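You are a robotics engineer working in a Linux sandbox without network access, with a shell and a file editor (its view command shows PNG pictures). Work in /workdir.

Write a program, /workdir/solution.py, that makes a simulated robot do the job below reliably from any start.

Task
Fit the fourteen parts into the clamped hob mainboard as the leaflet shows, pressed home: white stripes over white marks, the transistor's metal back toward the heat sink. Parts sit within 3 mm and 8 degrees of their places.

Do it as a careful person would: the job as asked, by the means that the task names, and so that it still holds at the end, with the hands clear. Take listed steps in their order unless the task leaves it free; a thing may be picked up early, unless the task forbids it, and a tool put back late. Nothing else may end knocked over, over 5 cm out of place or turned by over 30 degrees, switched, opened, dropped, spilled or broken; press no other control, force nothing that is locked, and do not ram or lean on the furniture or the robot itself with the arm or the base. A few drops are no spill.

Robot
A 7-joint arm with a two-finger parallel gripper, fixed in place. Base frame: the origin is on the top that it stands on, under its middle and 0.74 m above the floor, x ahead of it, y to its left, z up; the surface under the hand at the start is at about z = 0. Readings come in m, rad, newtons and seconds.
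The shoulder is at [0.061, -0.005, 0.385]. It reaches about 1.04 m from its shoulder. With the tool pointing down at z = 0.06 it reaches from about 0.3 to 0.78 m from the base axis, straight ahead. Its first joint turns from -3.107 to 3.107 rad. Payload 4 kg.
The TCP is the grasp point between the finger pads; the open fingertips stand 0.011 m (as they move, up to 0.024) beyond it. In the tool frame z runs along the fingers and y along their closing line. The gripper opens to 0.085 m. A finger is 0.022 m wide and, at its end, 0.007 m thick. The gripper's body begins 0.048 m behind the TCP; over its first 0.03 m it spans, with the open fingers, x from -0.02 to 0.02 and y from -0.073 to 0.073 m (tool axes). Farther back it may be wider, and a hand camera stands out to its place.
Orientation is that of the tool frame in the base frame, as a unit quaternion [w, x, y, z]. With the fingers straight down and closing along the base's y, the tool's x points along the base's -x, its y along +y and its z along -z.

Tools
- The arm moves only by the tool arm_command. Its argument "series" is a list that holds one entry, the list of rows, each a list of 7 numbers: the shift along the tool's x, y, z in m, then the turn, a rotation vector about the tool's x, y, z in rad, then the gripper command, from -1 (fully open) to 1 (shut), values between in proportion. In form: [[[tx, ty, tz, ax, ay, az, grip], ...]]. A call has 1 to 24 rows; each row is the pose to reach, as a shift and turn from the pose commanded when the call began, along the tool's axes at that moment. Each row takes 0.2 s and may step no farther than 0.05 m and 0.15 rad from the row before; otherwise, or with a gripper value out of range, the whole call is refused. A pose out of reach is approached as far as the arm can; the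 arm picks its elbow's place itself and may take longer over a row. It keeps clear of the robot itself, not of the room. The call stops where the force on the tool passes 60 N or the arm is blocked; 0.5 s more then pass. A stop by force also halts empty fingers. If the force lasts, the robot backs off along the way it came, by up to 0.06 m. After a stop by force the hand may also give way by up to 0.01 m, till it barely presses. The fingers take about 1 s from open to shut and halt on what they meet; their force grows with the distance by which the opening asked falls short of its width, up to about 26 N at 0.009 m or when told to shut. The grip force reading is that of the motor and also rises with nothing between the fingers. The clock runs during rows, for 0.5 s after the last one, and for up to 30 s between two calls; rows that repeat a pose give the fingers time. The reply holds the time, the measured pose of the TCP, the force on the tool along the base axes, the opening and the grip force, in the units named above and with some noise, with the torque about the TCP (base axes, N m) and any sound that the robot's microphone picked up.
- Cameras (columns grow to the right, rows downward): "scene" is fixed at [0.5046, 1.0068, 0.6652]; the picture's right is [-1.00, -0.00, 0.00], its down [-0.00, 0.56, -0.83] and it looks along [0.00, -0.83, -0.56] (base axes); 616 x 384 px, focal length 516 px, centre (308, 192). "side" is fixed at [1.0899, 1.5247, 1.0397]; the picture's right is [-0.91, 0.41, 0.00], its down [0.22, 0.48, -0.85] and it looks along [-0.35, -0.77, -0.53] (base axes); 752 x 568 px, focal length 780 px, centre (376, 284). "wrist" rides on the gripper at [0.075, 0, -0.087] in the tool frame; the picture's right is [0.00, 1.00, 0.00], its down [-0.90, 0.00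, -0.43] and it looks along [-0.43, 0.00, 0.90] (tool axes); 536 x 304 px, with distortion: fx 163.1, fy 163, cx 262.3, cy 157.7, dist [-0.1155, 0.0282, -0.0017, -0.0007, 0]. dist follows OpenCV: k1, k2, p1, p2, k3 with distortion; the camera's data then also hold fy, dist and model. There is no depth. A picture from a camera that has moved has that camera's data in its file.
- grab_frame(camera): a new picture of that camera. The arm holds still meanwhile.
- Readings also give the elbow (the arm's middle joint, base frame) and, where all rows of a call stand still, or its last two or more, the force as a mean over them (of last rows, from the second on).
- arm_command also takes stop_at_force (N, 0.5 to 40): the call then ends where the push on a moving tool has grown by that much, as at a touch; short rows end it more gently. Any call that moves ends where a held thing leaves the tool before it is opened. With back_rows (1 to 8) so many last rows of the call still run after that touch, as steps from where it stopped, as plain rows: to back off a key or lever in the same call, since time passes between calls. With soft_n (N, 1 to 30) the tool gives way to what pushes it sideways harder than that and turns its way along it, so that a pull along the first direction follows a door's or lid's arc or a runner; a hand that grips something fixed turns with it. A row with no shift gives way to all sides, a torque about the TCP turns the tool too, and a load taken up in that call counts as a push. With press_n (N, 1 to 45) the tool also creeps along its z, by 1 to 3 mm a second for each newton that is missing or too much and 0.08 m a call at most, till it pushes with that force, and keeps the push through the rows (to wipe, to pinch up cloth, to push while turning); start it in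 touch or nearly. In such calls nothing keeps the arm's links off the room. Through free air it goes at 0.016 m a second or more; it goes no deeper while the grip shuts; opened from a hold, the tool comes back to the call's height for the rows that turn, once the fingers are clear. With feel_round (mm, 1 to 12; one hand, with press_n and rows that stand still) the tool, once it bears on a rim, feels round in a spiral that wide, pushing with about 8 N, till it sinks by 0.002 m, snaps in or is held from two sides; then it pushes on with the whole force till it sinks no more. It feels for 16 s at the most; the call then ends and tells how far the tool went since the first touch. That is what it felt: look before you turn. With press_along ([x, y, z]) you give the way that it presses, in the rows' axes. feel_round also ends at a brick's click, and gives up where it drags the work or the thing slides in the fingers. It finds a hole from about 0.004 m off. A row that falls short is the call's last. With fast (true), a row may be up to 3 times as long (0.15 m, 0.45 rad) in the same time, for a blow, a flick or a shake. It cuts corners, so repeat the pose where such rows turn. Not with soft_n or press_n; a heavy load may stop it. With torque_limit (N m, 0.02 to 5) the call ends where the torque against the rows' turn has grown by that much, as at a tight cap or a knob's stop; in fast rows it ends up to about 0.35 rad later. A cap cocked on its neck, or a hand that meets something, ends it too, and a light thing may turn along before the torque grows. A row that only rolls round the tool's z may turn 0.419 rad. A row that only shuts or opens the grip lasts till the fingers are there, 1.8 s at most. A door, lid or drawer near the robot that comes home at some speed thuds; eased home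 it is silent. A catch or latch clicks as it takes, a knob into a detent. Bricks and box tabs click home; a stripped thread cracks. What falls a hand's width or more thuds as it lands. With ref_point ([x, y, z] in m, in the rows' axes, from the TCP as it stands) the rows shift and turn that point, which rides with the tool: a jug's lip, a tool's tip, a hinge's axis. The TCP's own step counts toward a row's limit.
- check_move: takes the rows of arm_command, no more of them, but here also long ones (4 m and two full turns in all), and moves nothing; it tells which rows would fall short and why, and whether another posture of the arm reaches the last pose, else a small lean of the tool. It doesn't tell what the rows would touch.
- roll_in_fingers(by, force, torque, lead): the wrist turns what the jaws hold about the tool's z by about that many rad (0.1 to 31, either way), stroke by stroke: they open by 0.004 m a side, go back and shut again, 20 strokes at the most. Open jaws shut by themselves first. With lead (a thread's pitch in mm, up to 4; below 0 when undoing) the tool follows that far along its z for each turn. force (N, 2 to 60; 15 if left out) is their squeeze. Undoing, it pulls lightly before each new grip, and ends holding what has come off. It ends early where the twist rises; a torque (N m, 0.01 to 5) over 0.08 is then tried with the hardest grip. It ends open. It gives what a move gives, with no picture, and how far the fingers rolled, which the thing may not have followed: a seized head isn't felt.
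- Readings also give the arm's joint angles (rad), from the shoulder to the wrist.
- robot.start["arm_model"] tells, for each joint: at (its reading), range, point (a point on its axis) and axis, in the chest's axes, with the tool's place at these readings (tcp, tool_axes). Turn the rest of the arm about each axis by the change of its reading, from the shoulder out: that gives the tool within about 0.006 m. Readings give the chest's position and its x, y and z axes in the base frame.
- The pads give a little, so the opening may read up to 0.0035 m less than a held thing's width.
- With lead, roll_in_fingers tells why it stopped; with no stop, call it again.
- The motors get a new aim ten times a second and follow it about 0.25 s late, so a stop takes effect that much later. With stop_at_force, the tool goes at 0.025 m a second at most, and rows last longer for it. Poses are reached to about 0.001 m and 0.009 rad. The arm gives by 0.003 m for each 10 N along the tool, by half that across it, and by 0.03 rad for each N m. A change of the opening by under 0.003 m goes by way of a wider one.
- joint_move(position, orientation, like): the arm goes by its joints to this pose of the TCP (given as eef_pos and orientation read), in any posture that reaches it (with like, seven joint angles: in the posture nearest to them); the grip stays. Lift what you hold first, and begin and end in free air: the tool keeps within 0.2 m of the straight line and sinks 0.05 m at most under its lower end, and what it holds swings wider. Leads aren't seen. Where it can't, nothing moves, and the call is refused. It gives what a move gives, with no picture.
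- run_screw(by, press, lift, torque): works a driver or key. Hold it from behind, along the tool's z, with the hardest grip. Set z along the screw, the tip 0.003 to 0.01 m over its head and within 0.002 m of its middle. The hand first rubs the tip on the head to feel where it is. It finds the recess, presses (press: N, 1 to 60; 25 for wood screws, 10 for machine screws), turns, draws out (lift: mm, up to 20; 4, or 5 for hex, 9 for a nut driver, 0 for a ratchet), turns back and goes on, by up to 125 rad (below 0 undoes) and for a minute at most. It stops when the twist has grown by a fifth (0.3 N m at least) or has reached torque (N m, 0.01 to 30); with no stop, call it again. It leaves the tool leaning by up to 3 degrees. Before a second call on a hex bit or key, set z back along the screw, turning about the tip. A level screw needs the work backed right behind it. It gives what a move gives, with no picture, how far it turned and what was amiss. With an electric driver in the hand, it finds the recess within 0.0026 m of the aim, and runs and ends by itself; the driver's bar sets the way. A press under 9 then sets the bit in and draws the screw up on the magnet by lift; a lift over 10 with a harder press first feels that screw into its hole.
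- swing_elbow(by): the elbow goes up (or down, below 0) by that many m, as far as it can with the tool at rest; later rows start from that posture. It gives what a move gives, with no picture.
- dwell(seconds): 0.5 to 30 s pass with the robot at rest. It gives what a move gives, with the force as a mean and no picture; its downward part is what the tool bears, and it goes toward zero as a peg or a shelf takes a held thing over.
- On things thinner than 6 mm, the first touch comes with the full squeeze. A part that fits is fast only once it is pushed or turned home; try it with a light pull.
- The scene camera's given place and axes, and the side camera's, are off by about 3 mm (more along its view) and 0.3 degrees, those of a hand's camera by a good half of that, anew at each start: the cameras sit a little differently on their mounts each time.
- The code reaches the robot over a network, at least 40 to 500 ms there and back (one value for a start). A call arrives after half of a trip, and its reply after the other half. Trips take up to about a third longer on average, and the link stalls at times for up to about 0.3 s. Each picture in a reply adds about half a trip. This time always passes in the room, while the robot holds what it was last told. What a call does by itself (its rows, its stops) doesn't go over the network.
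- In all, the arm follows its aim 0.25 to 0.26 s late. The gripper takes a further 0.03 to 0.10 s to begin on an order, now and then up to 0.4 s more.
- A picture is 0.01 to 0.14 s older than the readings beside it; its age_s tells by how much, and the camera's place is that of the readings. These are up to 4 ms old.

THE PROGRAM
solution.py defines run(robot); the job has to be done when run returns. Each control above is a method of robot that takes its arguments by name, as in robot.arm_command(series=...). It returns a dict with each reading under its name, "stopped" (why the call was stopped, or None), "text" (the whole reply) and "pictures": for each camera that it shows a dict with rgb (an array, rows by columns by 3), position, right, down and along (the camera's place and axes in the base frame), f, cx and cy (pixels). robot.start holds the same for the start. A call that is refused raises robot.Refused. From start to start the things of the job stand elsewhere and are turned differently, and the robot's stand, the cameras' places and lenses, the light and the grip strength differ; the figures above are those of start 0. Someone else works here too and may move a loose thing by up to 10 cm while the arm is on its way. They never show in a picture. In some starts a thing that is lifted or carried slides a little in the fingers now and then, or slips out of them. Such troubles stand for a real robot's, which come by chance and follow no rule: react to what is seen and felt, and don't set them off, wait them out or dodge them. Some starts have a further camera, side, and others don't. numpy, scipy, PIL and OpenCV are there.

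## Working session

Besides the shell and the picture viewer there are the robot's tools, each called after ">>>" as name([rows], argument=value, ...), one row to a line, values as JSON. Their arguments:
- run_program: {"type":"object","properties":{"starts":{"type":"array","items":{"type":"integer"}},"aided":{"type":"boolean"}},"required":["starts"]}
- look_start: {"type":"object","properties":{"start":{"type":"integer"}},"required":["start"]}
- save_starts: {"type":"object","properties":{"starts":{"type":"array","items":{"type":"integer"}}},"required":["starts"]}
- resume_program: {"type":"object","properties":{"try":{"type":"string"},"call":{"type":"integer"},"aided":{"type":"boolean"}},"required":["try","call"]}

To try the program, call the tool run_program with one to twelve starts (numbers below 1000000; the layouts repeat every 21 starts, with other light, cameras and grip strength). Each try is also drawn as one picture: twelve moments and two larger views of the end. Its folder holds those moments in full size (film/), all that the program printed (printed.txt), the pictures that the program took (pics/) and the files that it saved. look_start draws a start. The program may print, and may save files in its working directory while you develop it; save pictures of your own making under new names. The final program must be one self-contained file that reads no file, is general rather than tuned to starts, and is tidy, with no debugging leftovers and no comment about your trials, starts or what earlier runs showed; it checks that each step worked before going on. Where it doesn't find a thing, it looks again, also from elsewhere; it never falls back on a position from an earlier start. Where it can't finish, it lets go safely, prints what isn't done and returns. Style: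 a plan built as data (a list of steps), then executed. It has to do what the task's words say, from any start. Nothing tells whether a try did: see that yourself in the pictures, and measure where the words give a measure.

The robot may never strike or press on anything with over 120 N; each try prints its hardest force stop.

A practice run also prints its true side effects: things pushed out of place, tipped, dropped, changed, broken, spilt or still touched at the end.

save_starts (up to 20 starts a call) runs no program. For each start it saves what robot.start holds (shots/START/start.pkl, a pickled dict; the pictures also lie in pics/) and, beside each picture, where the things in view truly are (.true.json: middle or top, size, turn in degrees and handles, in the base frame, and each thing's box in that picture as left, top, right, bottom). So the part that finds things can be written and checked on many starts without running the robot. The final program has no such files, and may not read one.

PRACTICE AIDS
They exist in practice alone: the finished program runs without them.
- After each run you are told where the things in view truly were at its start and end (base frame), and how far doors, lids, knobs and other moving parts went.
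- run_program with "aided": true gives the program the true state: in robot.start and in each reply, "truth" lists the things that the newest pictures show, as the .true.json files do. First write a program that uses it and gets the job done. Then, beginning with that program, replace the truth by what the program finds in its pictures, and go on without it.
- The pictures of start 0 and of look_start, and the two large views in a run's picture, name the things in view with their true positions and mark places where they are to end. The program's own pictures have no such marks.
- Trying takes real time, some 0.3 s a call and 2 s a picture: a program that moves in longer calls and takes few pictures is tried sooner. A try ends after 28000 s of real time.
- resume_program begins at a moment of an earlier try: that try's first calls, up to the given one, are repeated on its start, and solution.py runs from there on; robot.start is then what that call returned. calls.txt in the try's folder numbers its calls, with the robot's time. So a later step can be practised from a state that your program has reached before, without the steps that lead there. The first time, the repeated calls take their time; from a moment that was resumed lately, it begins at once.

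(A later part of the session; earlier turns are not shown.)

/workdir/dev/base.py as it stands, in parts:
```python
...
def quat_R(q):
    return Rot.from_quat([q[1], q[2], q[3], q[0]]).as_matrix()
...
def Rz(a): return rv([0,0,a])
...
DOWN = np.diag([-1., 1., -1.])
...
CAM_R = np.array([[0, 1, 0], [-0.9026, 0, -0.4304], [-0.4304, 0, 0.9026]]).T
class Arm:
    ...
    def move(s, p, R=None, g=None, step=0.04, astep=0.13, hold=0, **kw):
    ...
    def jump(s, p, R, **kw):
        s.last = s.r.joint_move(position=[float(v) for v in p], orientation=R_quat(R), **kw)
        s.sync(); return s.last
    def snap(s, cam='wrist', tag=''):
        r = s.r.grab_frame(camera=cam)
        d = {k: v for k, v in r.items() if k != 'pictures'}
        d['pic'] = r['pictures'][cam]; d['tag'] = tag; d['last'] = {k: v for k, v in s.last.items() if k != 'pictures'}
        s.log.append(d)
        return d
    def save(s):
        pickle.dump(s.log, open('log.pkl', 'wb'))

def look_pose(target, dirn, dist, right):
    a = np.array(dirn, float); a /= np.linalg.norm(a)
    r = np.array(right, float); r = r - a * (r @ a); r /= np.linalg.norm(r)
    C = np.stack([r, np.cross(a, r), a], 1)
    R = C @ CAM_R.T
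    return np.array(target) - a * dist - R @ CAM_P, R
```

View /workdir/runs/003_start0/film.png

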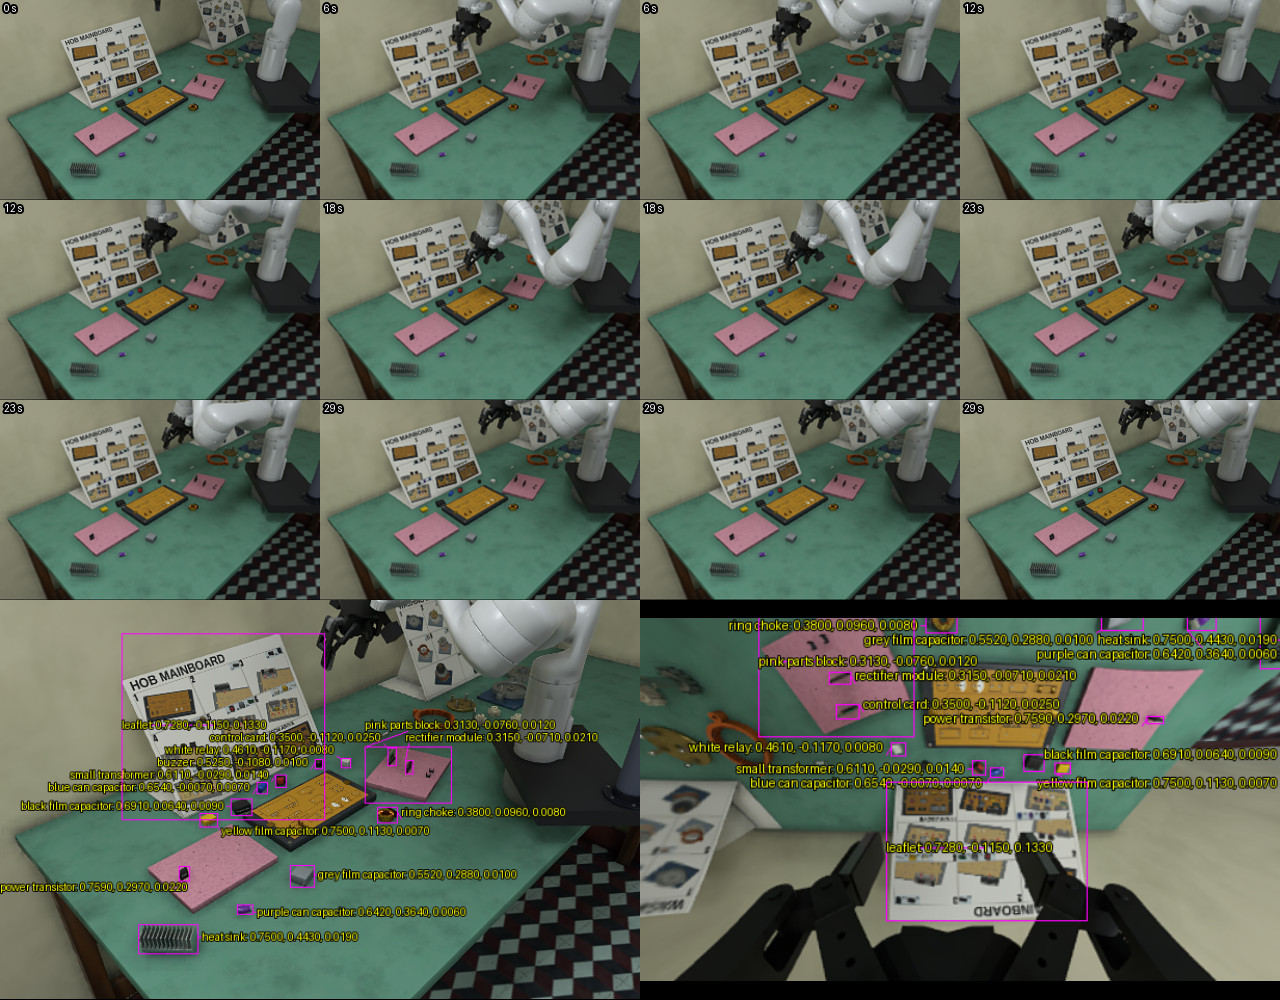

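```bash
cd /workdir; cat > dev/kin.py <<'E'
class Kin:
    def __init__(s, start):
        m = start['arm_model']
        c = np.array(start['chest position'])
        s.q0 = np.array(m['at']); s.lim = np.array(m['range'])
        s.pt = np.array(m['point']) + c; s.ax = np.array(m['axis']); s.ax /= np.linalg.norm(s.ax, axis=1)[:, None]
        s.tcp = np.array(m['tcp']) + c; s.R0 = Rot.from_matrix(np.array(m['tool_axes']).T).as_matrix()
        s.K = np.array([[[0, -a[2], a[1]], [a[2], 0, -a[0]], [-a[1], a[0], 0]] for a in s.ax]); s.K2 = s.K @ s.K
    def fk(s, q):
        d = np.asarray(q) - s.q0
        Rs = np.eye(3) + np.sin(d)[:, None, None] * s.K + (1 - np.cos(d))[:, None, None] * s.K2
        R = np.eye(3); t = np.zeros(3); pts = np.empty((7, 3)); axs = np.empty((7, 3))
        for i in range(7):
            pts[i] = R @ s.pt[i] + t; axs[i] = R @ s.ax[i]
            R = R @ Rs[i]; t = pts[i] - R @ s.pt[i]
        return R @ s.tcp + t, R @ s.R0, pts, axs
    def ik(s, p, R, q, it=40):
        q = np.array(q, float)
        for _ in range(it):
            pp, RR, pts, axs = s.fk(q)
            e = np.r_[p - pp, 0.3 * cv2.Rodrigues(R @ RR.T)[0].ravel()]
            n = np.linalg.norm(e)
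            if n < 2e-4: return q
            J = np.vstack([np.cross(axs, pp - pts).T, 0.3 * axs.T])
            dq = J.T @ np.linalg.solve(J @ J.T + 1e-4 * np.eye(6), e)
            q = q + dq * min(1, 0.5 / np.abs(dq).max())
        return None
    def postures(s, p, R):
        out = []
        w = p - R[:, 2] * 0.3
        az = np.arctan2(w[1], w[0] - 0.06)
        for j3 in (0, 0.4, -0.4, 0.8, -0.8):
            for j5 in (0, 1.5, -1.5, 3):
                q = np.array([az + 0.6*j3, 0.6, j3, 1.5, j5, 1.0, 0.0])
                _, RR, _, axs = s.fk(q)
                x = RR.T @ R[:, 0]
                q[6] = -np.arctan2(x[1], x[0])
                q = s.ik(p, R, q)
                if q is None: continue
                q = (q + np.pi) % (2 * np.pi) - np.pi
                m = np.minimum(q - s.lim[:, 0], s.lim[:, 1] - q)
                if m.min() > 0.03:
                    out.append((np.minimum(m, 0.5).sum() + 2*min(m.min(),0.5) - 0.3*abs(q[2]) - 0.1*abs(q[4]), q))
        out.sort(key=lambda a: -a[0])
        return [q for _, q in out]
E
cat > dev/t.py <<'E'
exec(open('dev/base.py').read()); exec(open('dev/kin.py').read())
np.set_printoptions(precision=4,suppress=True,linewidth=160)
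for i in [0,1,5,17]:
    s=pickle.load(open(f'shots/{i}/start.pkl','rb'))
    K=Kin(s)
    p,R,pts,axs=K.fk(np.zeros(7)); print(p,R.ravel());
    if i==0: print(pts,axs)
    print(K.fk(s['joint angles'])[0], s['eef_pos'])
s=pickle.load(open(f'shots/0/start.pkl','rb')); K=Kin(s)
print(K.fk([0.7, 1.283, 1.784, 1.852, -1.227, 1.721, -2.714])[0],[0.4876, -0.0312, 0.2196])
t=time.time()
for yaw in [-90,-45,0,45,135]:
    print(yaw,np.array(K.postures(np.array([0.555,0.07,0.06]),Rz(np.radians(yaw))@DOWN))[:3])
print(time.time()-t)
L=pickle.load(open('runs/003_start0/log.pkl','rb'))
for d in L[:12]:
    pic=d['pic']; R=quat_R(d['last']['orientation']); p=np.array(d['last']['eef_pos'])
    C=np.stack([pic['right'],pic['down'],pic['along']],1)
    print(R.T@(pic['position']-p), Rot.from_matrix(R.T@C@CAM_R.T).as_rotvec(), pic['age_s'])
print({k:v for k,v in L[0]['pic'].items() if k!='rgb'})
E
python3 dev/t.py
```

```text
[0.0598 0.0015 1.4294] [-1.      0.0001 -0.0001 -0.0001 -1.      0.     -0.0001  0.      1.    ]
[[ 0.0599  0.0001  0.2565]
 [ 0.0599 -0.0052  0.3848]
 [ 0.0599 -0.0117  0.5951]
 [ 0.0598 -0.0053  0.8056]
 [ 0.0599  0.001   1.0141]
 [ 0.0598  0.0013  1.1199]
 [ 0.0598  0.0015  1.2874]] [[ 0.      0.      1.    ]
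 [-0.0001  1.      0.    ]
 [ 0.0001  0.0001 -1.    ]
 [-0.0001  1.      0.    ]
 [ 0.0001  0.     -1.    ]
 [ 0.      1.      0.    ]
 [ 0.0001 -0.     -1.    ]]
[ 0.5288 -0.1627  0.3555] [0.5291, -0.1629, 0.3552]
[0.06   0.0013 1.4294] [-1.     -0.0001 -0.      0.0001 -1.     -0.     -0.     -0.      1.    ]
[ 0.5423 -0.0321  0.2459] [0.5425, -0.0316, 0.246]
[0.0597 0.0015 1.4295] [-1.     -0.0001 -0.0001  0.0001 -1.      0.     -0.0001  0.      1.    ]
[0.5412 0.0552 0.3212] [0.5409, 0.0546, 0.321]
[0.06   0.0013 1.4294] [-1.      0.0001  0.0001 -0.0001 -1.     -0.0001  0.0001 -0.0001  1.    ]
[-0.0593 -0.4575  0.3298] [-0.0594, -0.4571, 0.3294]
[ 0.4876 -0.0309  0.2196] [0.4876, -0.0312, 0.2196]
-90 [[ 0.138   0.9259  0.0008  1.6676 -0.0013  0.5481  1.4344]
 [ 0.0437  0.9361 -0.1506  1.6631  0.2295  0.5597  1.2419]
 [ 0.2345  0.9272  0.155   1.6723 -0.2344  0.5604  1.6292]]
-45 [[ 0.138   0.9259  0.0008  1.6677 -0.0012  0.5481  2.2196]
 [ 0.0652  0.9327 -0.1159  1.6644  0.1772  0.5548  2.0706]
 [ 0.0448  0.9359 -0.149   1.6633  0.2269  0.5594  2.0293]]
0 [[-0.0979  0.9752 -0.385   1.6566  0.5623  0.6225  2.5427]
 [-0.2304  1.045  -0.6211  1.6507  0.8477  0.736   2.3286]
 [-0.3406  1.1421 -0.8453  1.6459  1.0736  0.8855  2.1818]]
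45 [[ 0.1381  0.9258  0.0009  1.6679 -0.0014  0.5479 -2.4926]
 [ 0.2203  0.9262  0.1321  1.672  -0.2007  0.5567 -2.3258]
 [ 0.2345  0.9271  0.1549  1.6726 -0.2344  0.5601 -2.2978]]
135 [[ 0.1379  0.9258  0.0008  1.6679 -0.0012  0.548  -0.9218]
 [ 0.0651  0.9327 -0.1159  1.6646  0.1772  0.5547 -1.0709]
 [ 0.0446  0.9359 -0.1489  1.6635  0.2269  0.5593 -1.1121]]
0.24101901054382324
[ 0.0746 -0.0007 -0.0883] [-0.0003  0.0006  0.001 ] 0.033
[ 0.0748 -0.0005 -0.0882] [ 0.001  -0.0001 -0.0021] 0.036
[ 0.0755 -0.0006 -0.0883] [ 0.0002 -0.0019 -0.0017] 0.032
[ 0.0751 -0.0006 -0.0878] [-0.0004 -0.0003 -0.0017] 0.024
[ 0.0751  0.0001 -0.0872] [ 0.007  -0.0011  0.0008] 0.036
[ 0.0752  0.0001 -0.088 ] [ 0.0036 -0.     -0.0014] 0.052
[ 0.0749 -0.0006 -0.0881] [-0.0003  0.0003 -0.0011] 0.03
[ 0.075  -0.     -0.0877] [ 0.0033 -0.0007  0.0002] 0.029
[ 0.0753  0.0002 -0.0878] [ 0.0032 -0.0007 -0.    ] 0.041
[ 0.0754 -0.0004 -0.0877] [-0.0021 -0.0034 -0.0011] 0.044
[ 0.0746 -0.0011 -0.0879] [-0.0026 -0.0006 -0.0008] 0.036
[ 0.0749 -0.0013 -0.0877] [-0.0041  0.0003 -0.0009] 0.028
{'position': array([0.501 , 0.1194, 0.3578]), 'right': array([0.7005, 0.7136, 0.0029]), 'down': array([ 0.6432, -0.633 ,  0.4308]), 'along': array([ 0.3093, -0.2999, -0.9024]), 'f': 163.1, 'cx': 262.3, 'cy': 157.7, 'fy': 163.0, 'dist': array([-0.1155,  0.0282, -0.0017, -0.0007,  0.    ]), 'model': 'radial', 'age_s': 0.033}
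```

```bash
cd /workdir; cat > dev/e1.py <<'E'
np.set_printoptions(precision=4,suppress=True,linewidth=160)
def run(robot):
    A = Arm(robot); K = Kin(robot.start)
    def go(p, R):
        q = K.postures(p, R)
        if not q: print('no posture', p); return False
        try:
            r = A.jump(p, R, like=[float(x) for x in q[0]])
        except robot.Refused as e:
            print('refused', e); return False
        print('jump', p - A.p, r['time'], q[0], r['joint angles']); return True
    def mv(p, R, tag=''):
        r = A.move(p, R, hold=2); print(tag, r['time'], np.array(r['eef_pos'])-p, Rot.from_matrix(R.T@quat_R(r['orientation'])).as_rotvec(), r['joint angles'], 'reach' in r['text'])
        A.snap(tag=tag)
    c = np.array([0.555, 0.07, 0.02])
    u = np.array([np.cos(np.radians(-135)), np.sin(np.radians(-135)), 0]); v = np.array([-u[1], u[0], 0])
    R0 = Rz(np.radians(-45)) @ DOWN
    go(c + [0, 0, 0.25], R0)
    for du, dv, h in [(0,0,0.2),(0,0,0.16), (-0.07, 0, 0.125), (0, 0, 0.125), (0.07, 0, 0.125)]:
        p, R = look_pose(c + du * u + dv * v, [0,0,-1.], h+0.01, -u)
        mv(p, R, 'board')
    for du, dv in [(0.08,-0.02),(0,-0.02),(-0.08,-0.02),(-0.08,0.05),(0,0.05),(0.08,0.05)]:
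        mv(c + du*u+dv*v + [0,0,0.032], R0, 'boardlow')
    A.move(c+[0,0,0.18], R0)
    L = np.array([0.728,-0.115,0.133]) - v*0.03
    n = v*np.cos(0.45) + np.array([0,0,-1])*np.sin(0.45)
    up = v*np.sin(0.45) + np.array([0,0,1])*np.cos(0.45)
    for dd, du, dz in [(0.26,0,0),(0.17,-0.12,0.05),(0.17,0,0.05),(0.17,0.12,0.05),(0.17,0.12,-0.04),(0.17,0,-0.04),(0.17,-0.12,-0.04)]:
        p, R = look_pose(L+up*dz+u*du, n, dd, u)
        if dd>0.2:
            p, R = look_pose(L+up*dz+u*du, v*np.cos(0.6) + np.array([0,0,-1])*np.sin(0.6), dd, u)
            if not go(p,R): break
        p, R = look_pose(L+up*dz+u*du, v*np.cos(0.7) + np.array([0,0,-1])*np.sin(0.7), dd, u)
        mv(p,R,'leaf')
    A.save()
E
cat dev/base.py dev/kin.py dev/e1.py > solution.py
python3 - <<'E'
exec(open('/workdir/solution.py').read())
s=pickle.load(open(f'/workdir/shots/0/start.pkl','rb')); K=Kin(s)
u = np.array([np.cos(np.radians(-135)), np.sin(np.radians(-135)), 0]); v = np.array([-u[1], u[0], 0])
L = np.array([0.728,-0.115,0.133]) - v*0.03
up = v*np.sin(0.45) + np.array([0,0,1])*np.cos(0.45)
for sg in (1,-1):
  for dd, du, dz in [(0.26,0,0),(0.17,-0.12,0.05),(0.17,0.12,0.05),(0.17,0.12,-0.04),(0.17,-0.12,-0.04)]:
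    p, R = look_pose(L+up*dz+u*du, v*np.cos(0.7) + np.array([0,0,-1])*np.sin(0.7), dd, sg*u)
    print(sg,p,R[:,2],K.postures(p,R)[:1])
E
```

```text
1 [0.6123 0.0007 0.206 ] [ 0.6842 -0.6842 -0.2523] [array([ 0.7453,  1.0588,  0.2655,  1.9858, -1.4418, -1.0708,  0.0817])]
1 [0.7612 0.0215 0.193 ] [ 0.6842 -0.6842 -0.2523] [array([ 0.2438,  1.2228, -0.3535,  1.442 ,  1.9511,  1.4269, -2.5494])]
1 [ 0.5915 -0.1482  0.193 ] [ 0.6842 -0.6842 -0.2523] [array([ 0.179 ,  1.0835, -0.017 ,  2.205 , -0.9502, -1.4121, -0.1141])]
1 [ 0.5638 -0.1205  0.112 ] [ 0.6842 -0.6842 -0.2523] [array([ 0.2022,  1.3335, -0.1121,  2.1456, -1.0052, -1.5869, -0.2276])]
1 [0.7335 0.0492 0.112 ] [ 0.6842 -0.6842 -0.2523] [array([ 0.7451,  1.3764,  0.4013,  1.4182, -1.7012, -0.9225,  0.3984])]
-1 [ 0.6399 -0.0269  0.2522] [ 0.2921 -0.2921 -0.9107] [array([0.1329, 0.6221, 0.0106, 1.6077, 0.5148, 0.7084, 1.8702])]
-1 [ 0.7888 -0.0061  0.2393] [ 0.2921 -0.2921 -0.9107] [array([ 0.112 ,  0.9699, -0.0435,  0.9319,  0.4396,  1.015 ,  2.032 ])]
-1 [ 0.6191 -0.1758  0.2393] [ 0.2921 -0.2921 -0.9107] [array([-0.1716,  0.6101,  0.0177,  1.6852,  0.4547,  0.5345,  2.1832])]
-1 [ 0.5914 -0.1481  0.1583] [ 0.2921 -0.2921 -0.9107] [array([-0.1143,  0.709 ,  0.0277,  1.8576,  0.811 ,  0.3281,  1.746 ])]
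-1 [0.7611 0.0216 0.1583] [ 0.2921 -0.2921 -0.9107] [array([0.1888, 1.0078, 0.0216, 1.1306, 0.4625, 0.8068, 1.8864])]
```

```bash
cd /workdir; python3 - <<'E'
s=open('dev/e1.py').read()
a=s.index("    for dd, du, dz in [(0.26")
s=s[:a]+'''    for dd, du, dz in [(0.26,0,0),(0.17,-0.13,0.03),(0.17,0,0.03),(0.17,0.13,0.03),(0.16,0.13,-0.04),(0.16,0,-0.04),(0.16,-0.13,-0.04),(0.16,-0.13,-0.1),(0.16,0,-0.1),(0.16,0.13,-0.1),(0.26,0,0)]:
        p, R = look_pose(L+up*dz+u*du, v*np.cos(0.6) + np.array([0,0,-1])*np.sin(0.6), dd, -u)
        mv(p,R,'leaf')
    A.save()
'''
open('dev/e1.py','w').write(s)
E
cat dev/base.py dev/kin.py dev/e1.py > solution.py
```

```text
(no output)
```

>>> run_program(starts=[0], aided=true)

```text
start 0: the program ran to its end; ended at 71 s after 46 calls; force stops 0; side effects: none; picture: runs/004_start0/film.png
truly, at the start (base frame, m): heat sink middle [0.75, 0.443, 0.019], turned -2.0 degrees; power transistor middle [0.759, 0.297, 0.022], turned -135.0 degrees; rectifier module middle [0.315, -0.071, 0.021], turned -117.0 degrees; ring choke middle [0.38, 0.096, 0.008], turned 129.0 degrees; black film capacitor middle [0.691, 0.064, 0.009], turned -149.0 degrees; control card middle [0.35, -0.112, 0.025], turned -117.0 degrees; grey film capacitor middle [0.552, 0.288, 0.01], turned 153.0 degrees; small transformer middle [0.611, -0.029, 0.014], turned -173.0 degrees; ceramic fuse middle [0.352, -0.276, 0.003], turned 44.0 degrees; yellow film capacitor middle [0.75, 0.113, 0.007], turned 43.0 degrees; white relay middle [0.461, -0.117, 0.008], turned -28.0 degrees; blue can capacitor middle [0.654, -0.007, 0.007], turned 160.0 degrees; purple can capacitor middle [0.642, 0.364, 0.006], turned 105.0 degrees;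 buzzer middle [0.525, -0.108, 0.01], turned 159.0 degrees; leaflet middle [0.728, -0.115, 0.133], turned -134.0 degrees; pink parts block middle [0.313, -0.076, 0.012], turned -117.0 degrees
truly, at the end (base frame, m): heat sink middle [0.75, 0.443, 0.019], turned -2.0 degrees; power transistor middle [0.759, 0.297, 0.022], turned -135.0 degrees; rectifier module middle [0.315, -0.071, 0.021], turned -117.0 degrees; ring choke middle [0.38, 0.096, 0.008], turned 129.0 degrees; black film capacitor middle [0.691, 0.064, 0.009], turned -149.0 degrees; control card middle [0.35, -0.112, 0.025], turned -117.0 degrees; grey film capacitor middle [0.552, 0.288, 0.01], turned 153.0 degrees; small transformer middle [0.611, -0.029, 0.014], turned -173.0 degrees; ceramic fuse middle [0.352, -0.276, 0.003], turned 44.0 degrees; yellow film capacitor middle [0.75, 0.113, 0.007], turned 43.0 degrees; white relay middle [0.461, -0.117, 0.008], turned -28.0 degrees; blue can capacitor middle [0.654, -0.007, 0.007], turned 160.0 degrees; purple can capacitor middle [0.642, 0.364, 0.006], turned 105.0 degrees; buzzer middle [0.525, -0.108, 0.01], turned 159.0 degrees; leaflet middle [0.728, -0.115, 0.133], turned -134.0 degrees; pink parts block middle [0.716, 0.253, 0.007], turned -135.0 degrees

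board 18.7 [-0.0005 -0.0003  0.0001] [-0.0024 -0.0014  0.0029] [-0.157, 1.126, -0.168, 1.187, -0.154, 1.173, 2.496] False
board 20.9 [ 0.0007  0.0001 -0.0009] [-0.0024 -0.0014  0.0029] [-0.059, 1.293, -0.169, 0.901, -0.159, 1.271, 2.41] False
board 23.1 [ 0.0004  0.0006 -0.0011] [-0.0024 -0.0014  0.0029] [-0.15, 1.19, -0.155, 1.173, -0.161, 1.126, 2.513] False
board 25.3 [-0.0003  0.0006 -0.0012] [-0.0024 -0.0014  0.0029] [-0.257, 1.121, -0.161, 1.374, -0.133, 1.018, 2.602] False
boardlow 27.9 [ 0.0008 -0.0005 -0.0006] [-0.0008 -0.0018  0.0031] [0.079, 0.866, 0.024, 1.937, -0.052, 0.339, 2.34] False
boardlow 30.3 [ 0.     -0.001  -0.0009] [-0.0008 -0.0018  0.0031] [0.209, 0.929, 0.065, 1.716, -0.106, 0.501, 2.274] False
boardlow 32.8 [ 0.0001 -0.0002 -0.0009] [-0.0008 -0.0018  0.0031] [0.297, 1.018, 0.077, 1.449, -0.103, 0.679, 2.176] False
boardlow 35.0 [-0.0001 -0.0011 -0.0016] [-0.0008 -0.0018  0.0031] [0.194, 1.08, 0.086, 1.279, -0.106, 0.785, 2.272] False
boardlow 37.4 [ 0.0009 -0.0003  0.0005] [-0.0008 -0.0018  0.0031] [0.096, 0.981, 0.056, 1.543, -0.08, 0.618, 2.353] False
boardlow 39.8 [-0.0002 -0.001   0.0001] [-0.0008 -0.0018  0.0031] [-0.026, 0.911, 0.038, 1.766, -0.066, 0.464, 2.461] False
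leaf 44.7 [0.0013 0.0001 0.0011] [0.0007 0.0026 0.0027] [0.496, 0.649, 0.468, 1.721, 0.288, 0.525, 1.967] False
leaf 47.4 [ 0.0018 -0.0019  0.0002] [-0.      0.0008  0.0029] [0.34, 0.979, 0.349, 1.066, 0.19, 0.826, 2.059] False
leaf 50.0 [ 0.0009 -0.0008 -0.0002] [-0.      0.0008  0.0029] [0.269, 0.77, 0.365, 1.541, 0.267, 0.513, 2.094] False
leaf 52.5 [-0.0007  0.0001  0.0004] [-0.0016  0.001   0.0041] [0.115, 0.621, 0.384, 1.871, 0.318, 0.264, 2.217] False
leaf 54.8 [ 0.0008 -0.0002 -0.0006] [-0.      0.0008  0.0029] [0.202, 0.766, 0.464, 1.967, 0.321, 0.052, 2.112] False
leaf 57.5 [0.0014 0.0021 0.0008] [-0.      0.0008  0.0029] [0.358, 0.88, 0.443, 1.632, 0.204, 0.349, 2.051] False
leaf 60.1 [ 0.0012 -0.0003  0.0008] [-0.      0.0008  0.0029] [0.403, 1.051, 0.393, 1.171, 0.173, 0.679, 1.984] False
leaf 62.4 [ 0.0001 -0.0013  0.0001] [-0.      0.0008  0.0029] [0.468, 1.119, 0.431, 1.25, 0.15, 0.565, 1.918] False
leaf 64.9 [ 0.0007 -0.0015  0.0011] [-0.0016  0.001   0.0041] [0.414, 0.97, 0.466, 1.703, 0.232, 0.218, 1.937] False
leaf 67.4 [ 0.     -0.0002  0.0012] [-0.0018  0.0015  0.0034] [0.293, 0.897, 0.532, 2.04, 0.337, -0.115, 1.99] False
leaf 70.3 [-0.0002  0.0006  0.0029] [-0.0016  0.001   0.0041] [0.52, 0.648, 0.503, 1.728, 0.248, 0.517, 2.0] False
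```

```bash
cd /workdir; cat > dev/mont.py <<'E'
import sys,pickle,cv2,numpy as np
# mont.py log idxs scale cols [x0 y0 x1 y1]
L=pickle.load(open(sys.argv[1],'rb')); idx=eval('list(np.r_['+sys.argv[2]+'])'); s=float(sys.argv[3]); cols=int(sys.argv[4])
ims=[]
for i in idx:
    im=L[i]['pic']['rgb']
    if len(sys.argv)>5:
        x0,y0,x1,y1=map(int,sys.argv[5:9]); im=im[y0:y1,x0:x1]
    im=cv2.resize(im,None,fx=s,fy=s,interpolation=cv2.INTER_CUBIC)
    cv2.putText(im,f"{i} {L[i].get('tag','')}",(3,16),0,0.6,(255,255,0),1); ims.append(im)
while len(ims)%cols: ims.append(ims[0]*0)
cv2.imwrite('/workdir/v/a.png',np.vstack([np.hstack(ims[i:i+cols]) for i in range(0,len(ims),cols)])[:,:,::-1])
E
python3 - <<'E'
import pickle,cv2,numpy as np
L=pickle.load(open('/workdir/runs/004_start0/log.pkl','rb'))
ims=[cv2.resize(L[i]['pic']['rgb'][:220,110:420][::-1,::-1],None,fx=2,fy=2,interpolation=cv2.INTER_CUBIC) for i in [12,13,14,17,16,15,18,19,20]]
cv2.imwrite('/workdir/v/a.png',np.vstack([np.hstack(ims[i:i+3]) for i in range(0,9,3)])[:,:,::-1])
E
```

```text
(no output)
```

View /workdir/v/a.png

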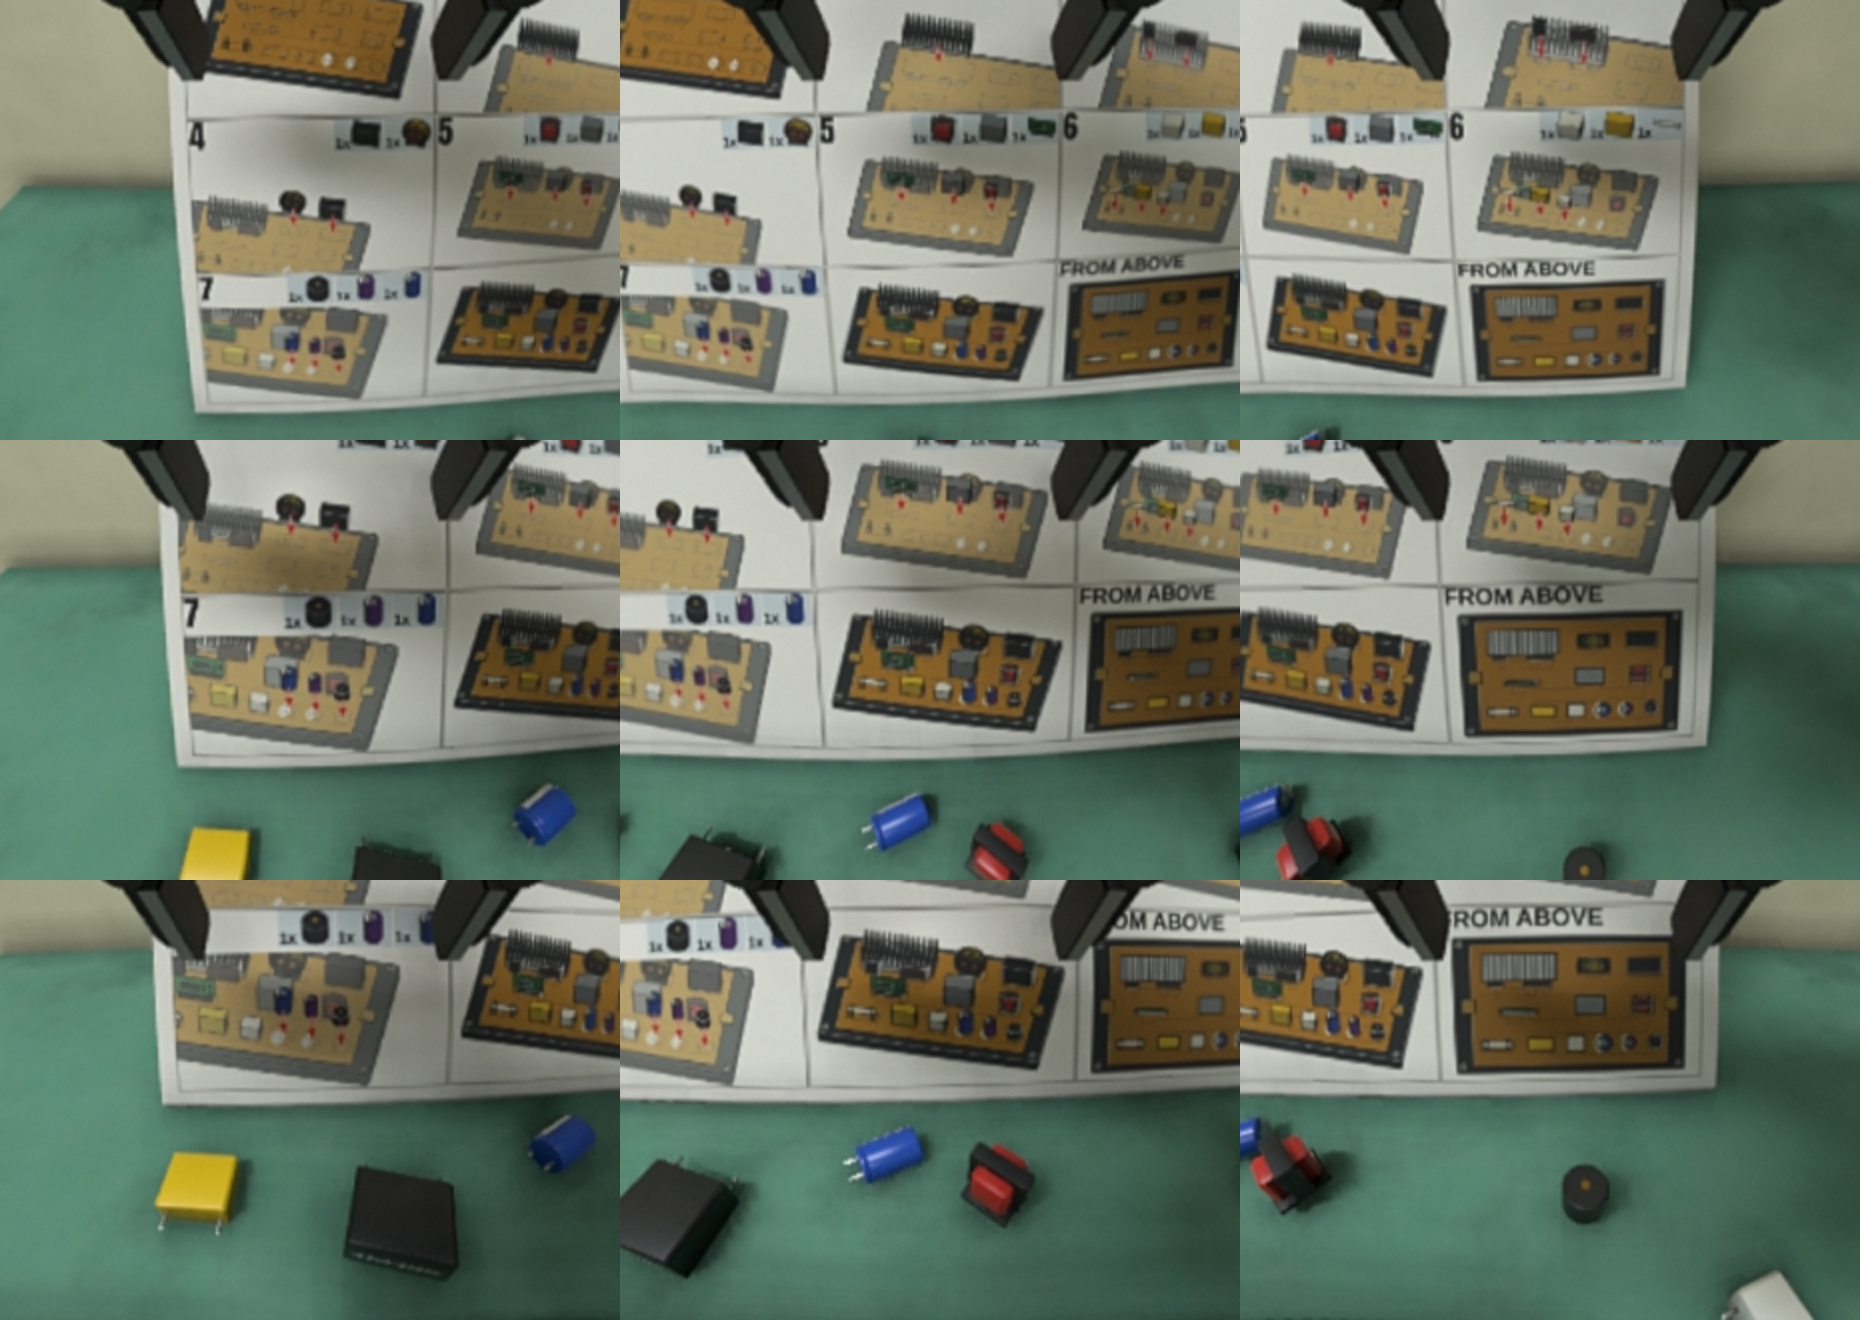

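```bash
cd /workdir; cat >> dev/base.py <<'E'

def project(pic, P):
    P = np.asarray(P, float) - pic['position']
    z = P @ pic['along']; x = (P @ pic['right']) / z; y = (P @ pic['down']) / z
    if 'dist' in pic:
        k1, k2, p1, p2, k3 = pic['dist']; r2 = x * x + y * y
        f = 1 + r2 * (k1 + r2 * (k2 + r2 * k3))
        x, y = x * f + 2 * p1 * x * y + p2 * (r2 + 2 * x * x), y * f + p1 * (r2 + 2 * y * y) + 2 * p2 * x * y
    return np.stack([pic['f'] * x + pic['cx'], pic.get('fy', pic['f']) * y + pic['cy']], -1)
def ortho(pic, o, u, v, w, h, res, off=0.0):
    a, b = np.meshgrid((np.arange(int(w / res)) + .5) * res - w / 2, h / 2 - (np.arange(int(h / res)) + .5) * res)
    P = o + a[..., None] * u + b[..., None] * v
    m = project(pic, P).astype(np.float32) + off
    return cv2.remap(pic['rgb'], m[..., 0], m[..., 1], cv2.INTER_CUBIC)
E
python3 - <<'E'
exec(open('/workdir/dev/base.py').read())
L=pickle.load(open('/workdir/runs/004_start0/log.pkl','rb'))
c = np.array([0.555, 0.07, 0.02])
u = np.array([np.cos(np.radians(-135)), np.sin(np.radians(-135)), 0]); v = np.array([-u[1], u[0], 0])
ims=[ortho(L[i]['pic'],c,u,v,0.3,0.2,0.00033) for i in [1,3,5,6,7,9]]
cv2.imwrite('/workdir/v/a.png',np.vstack([np.hstack(ims[i:i+2]) for i in range(0,6,2)])[:,:,::-1])
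E
```

```text
(no output)
```

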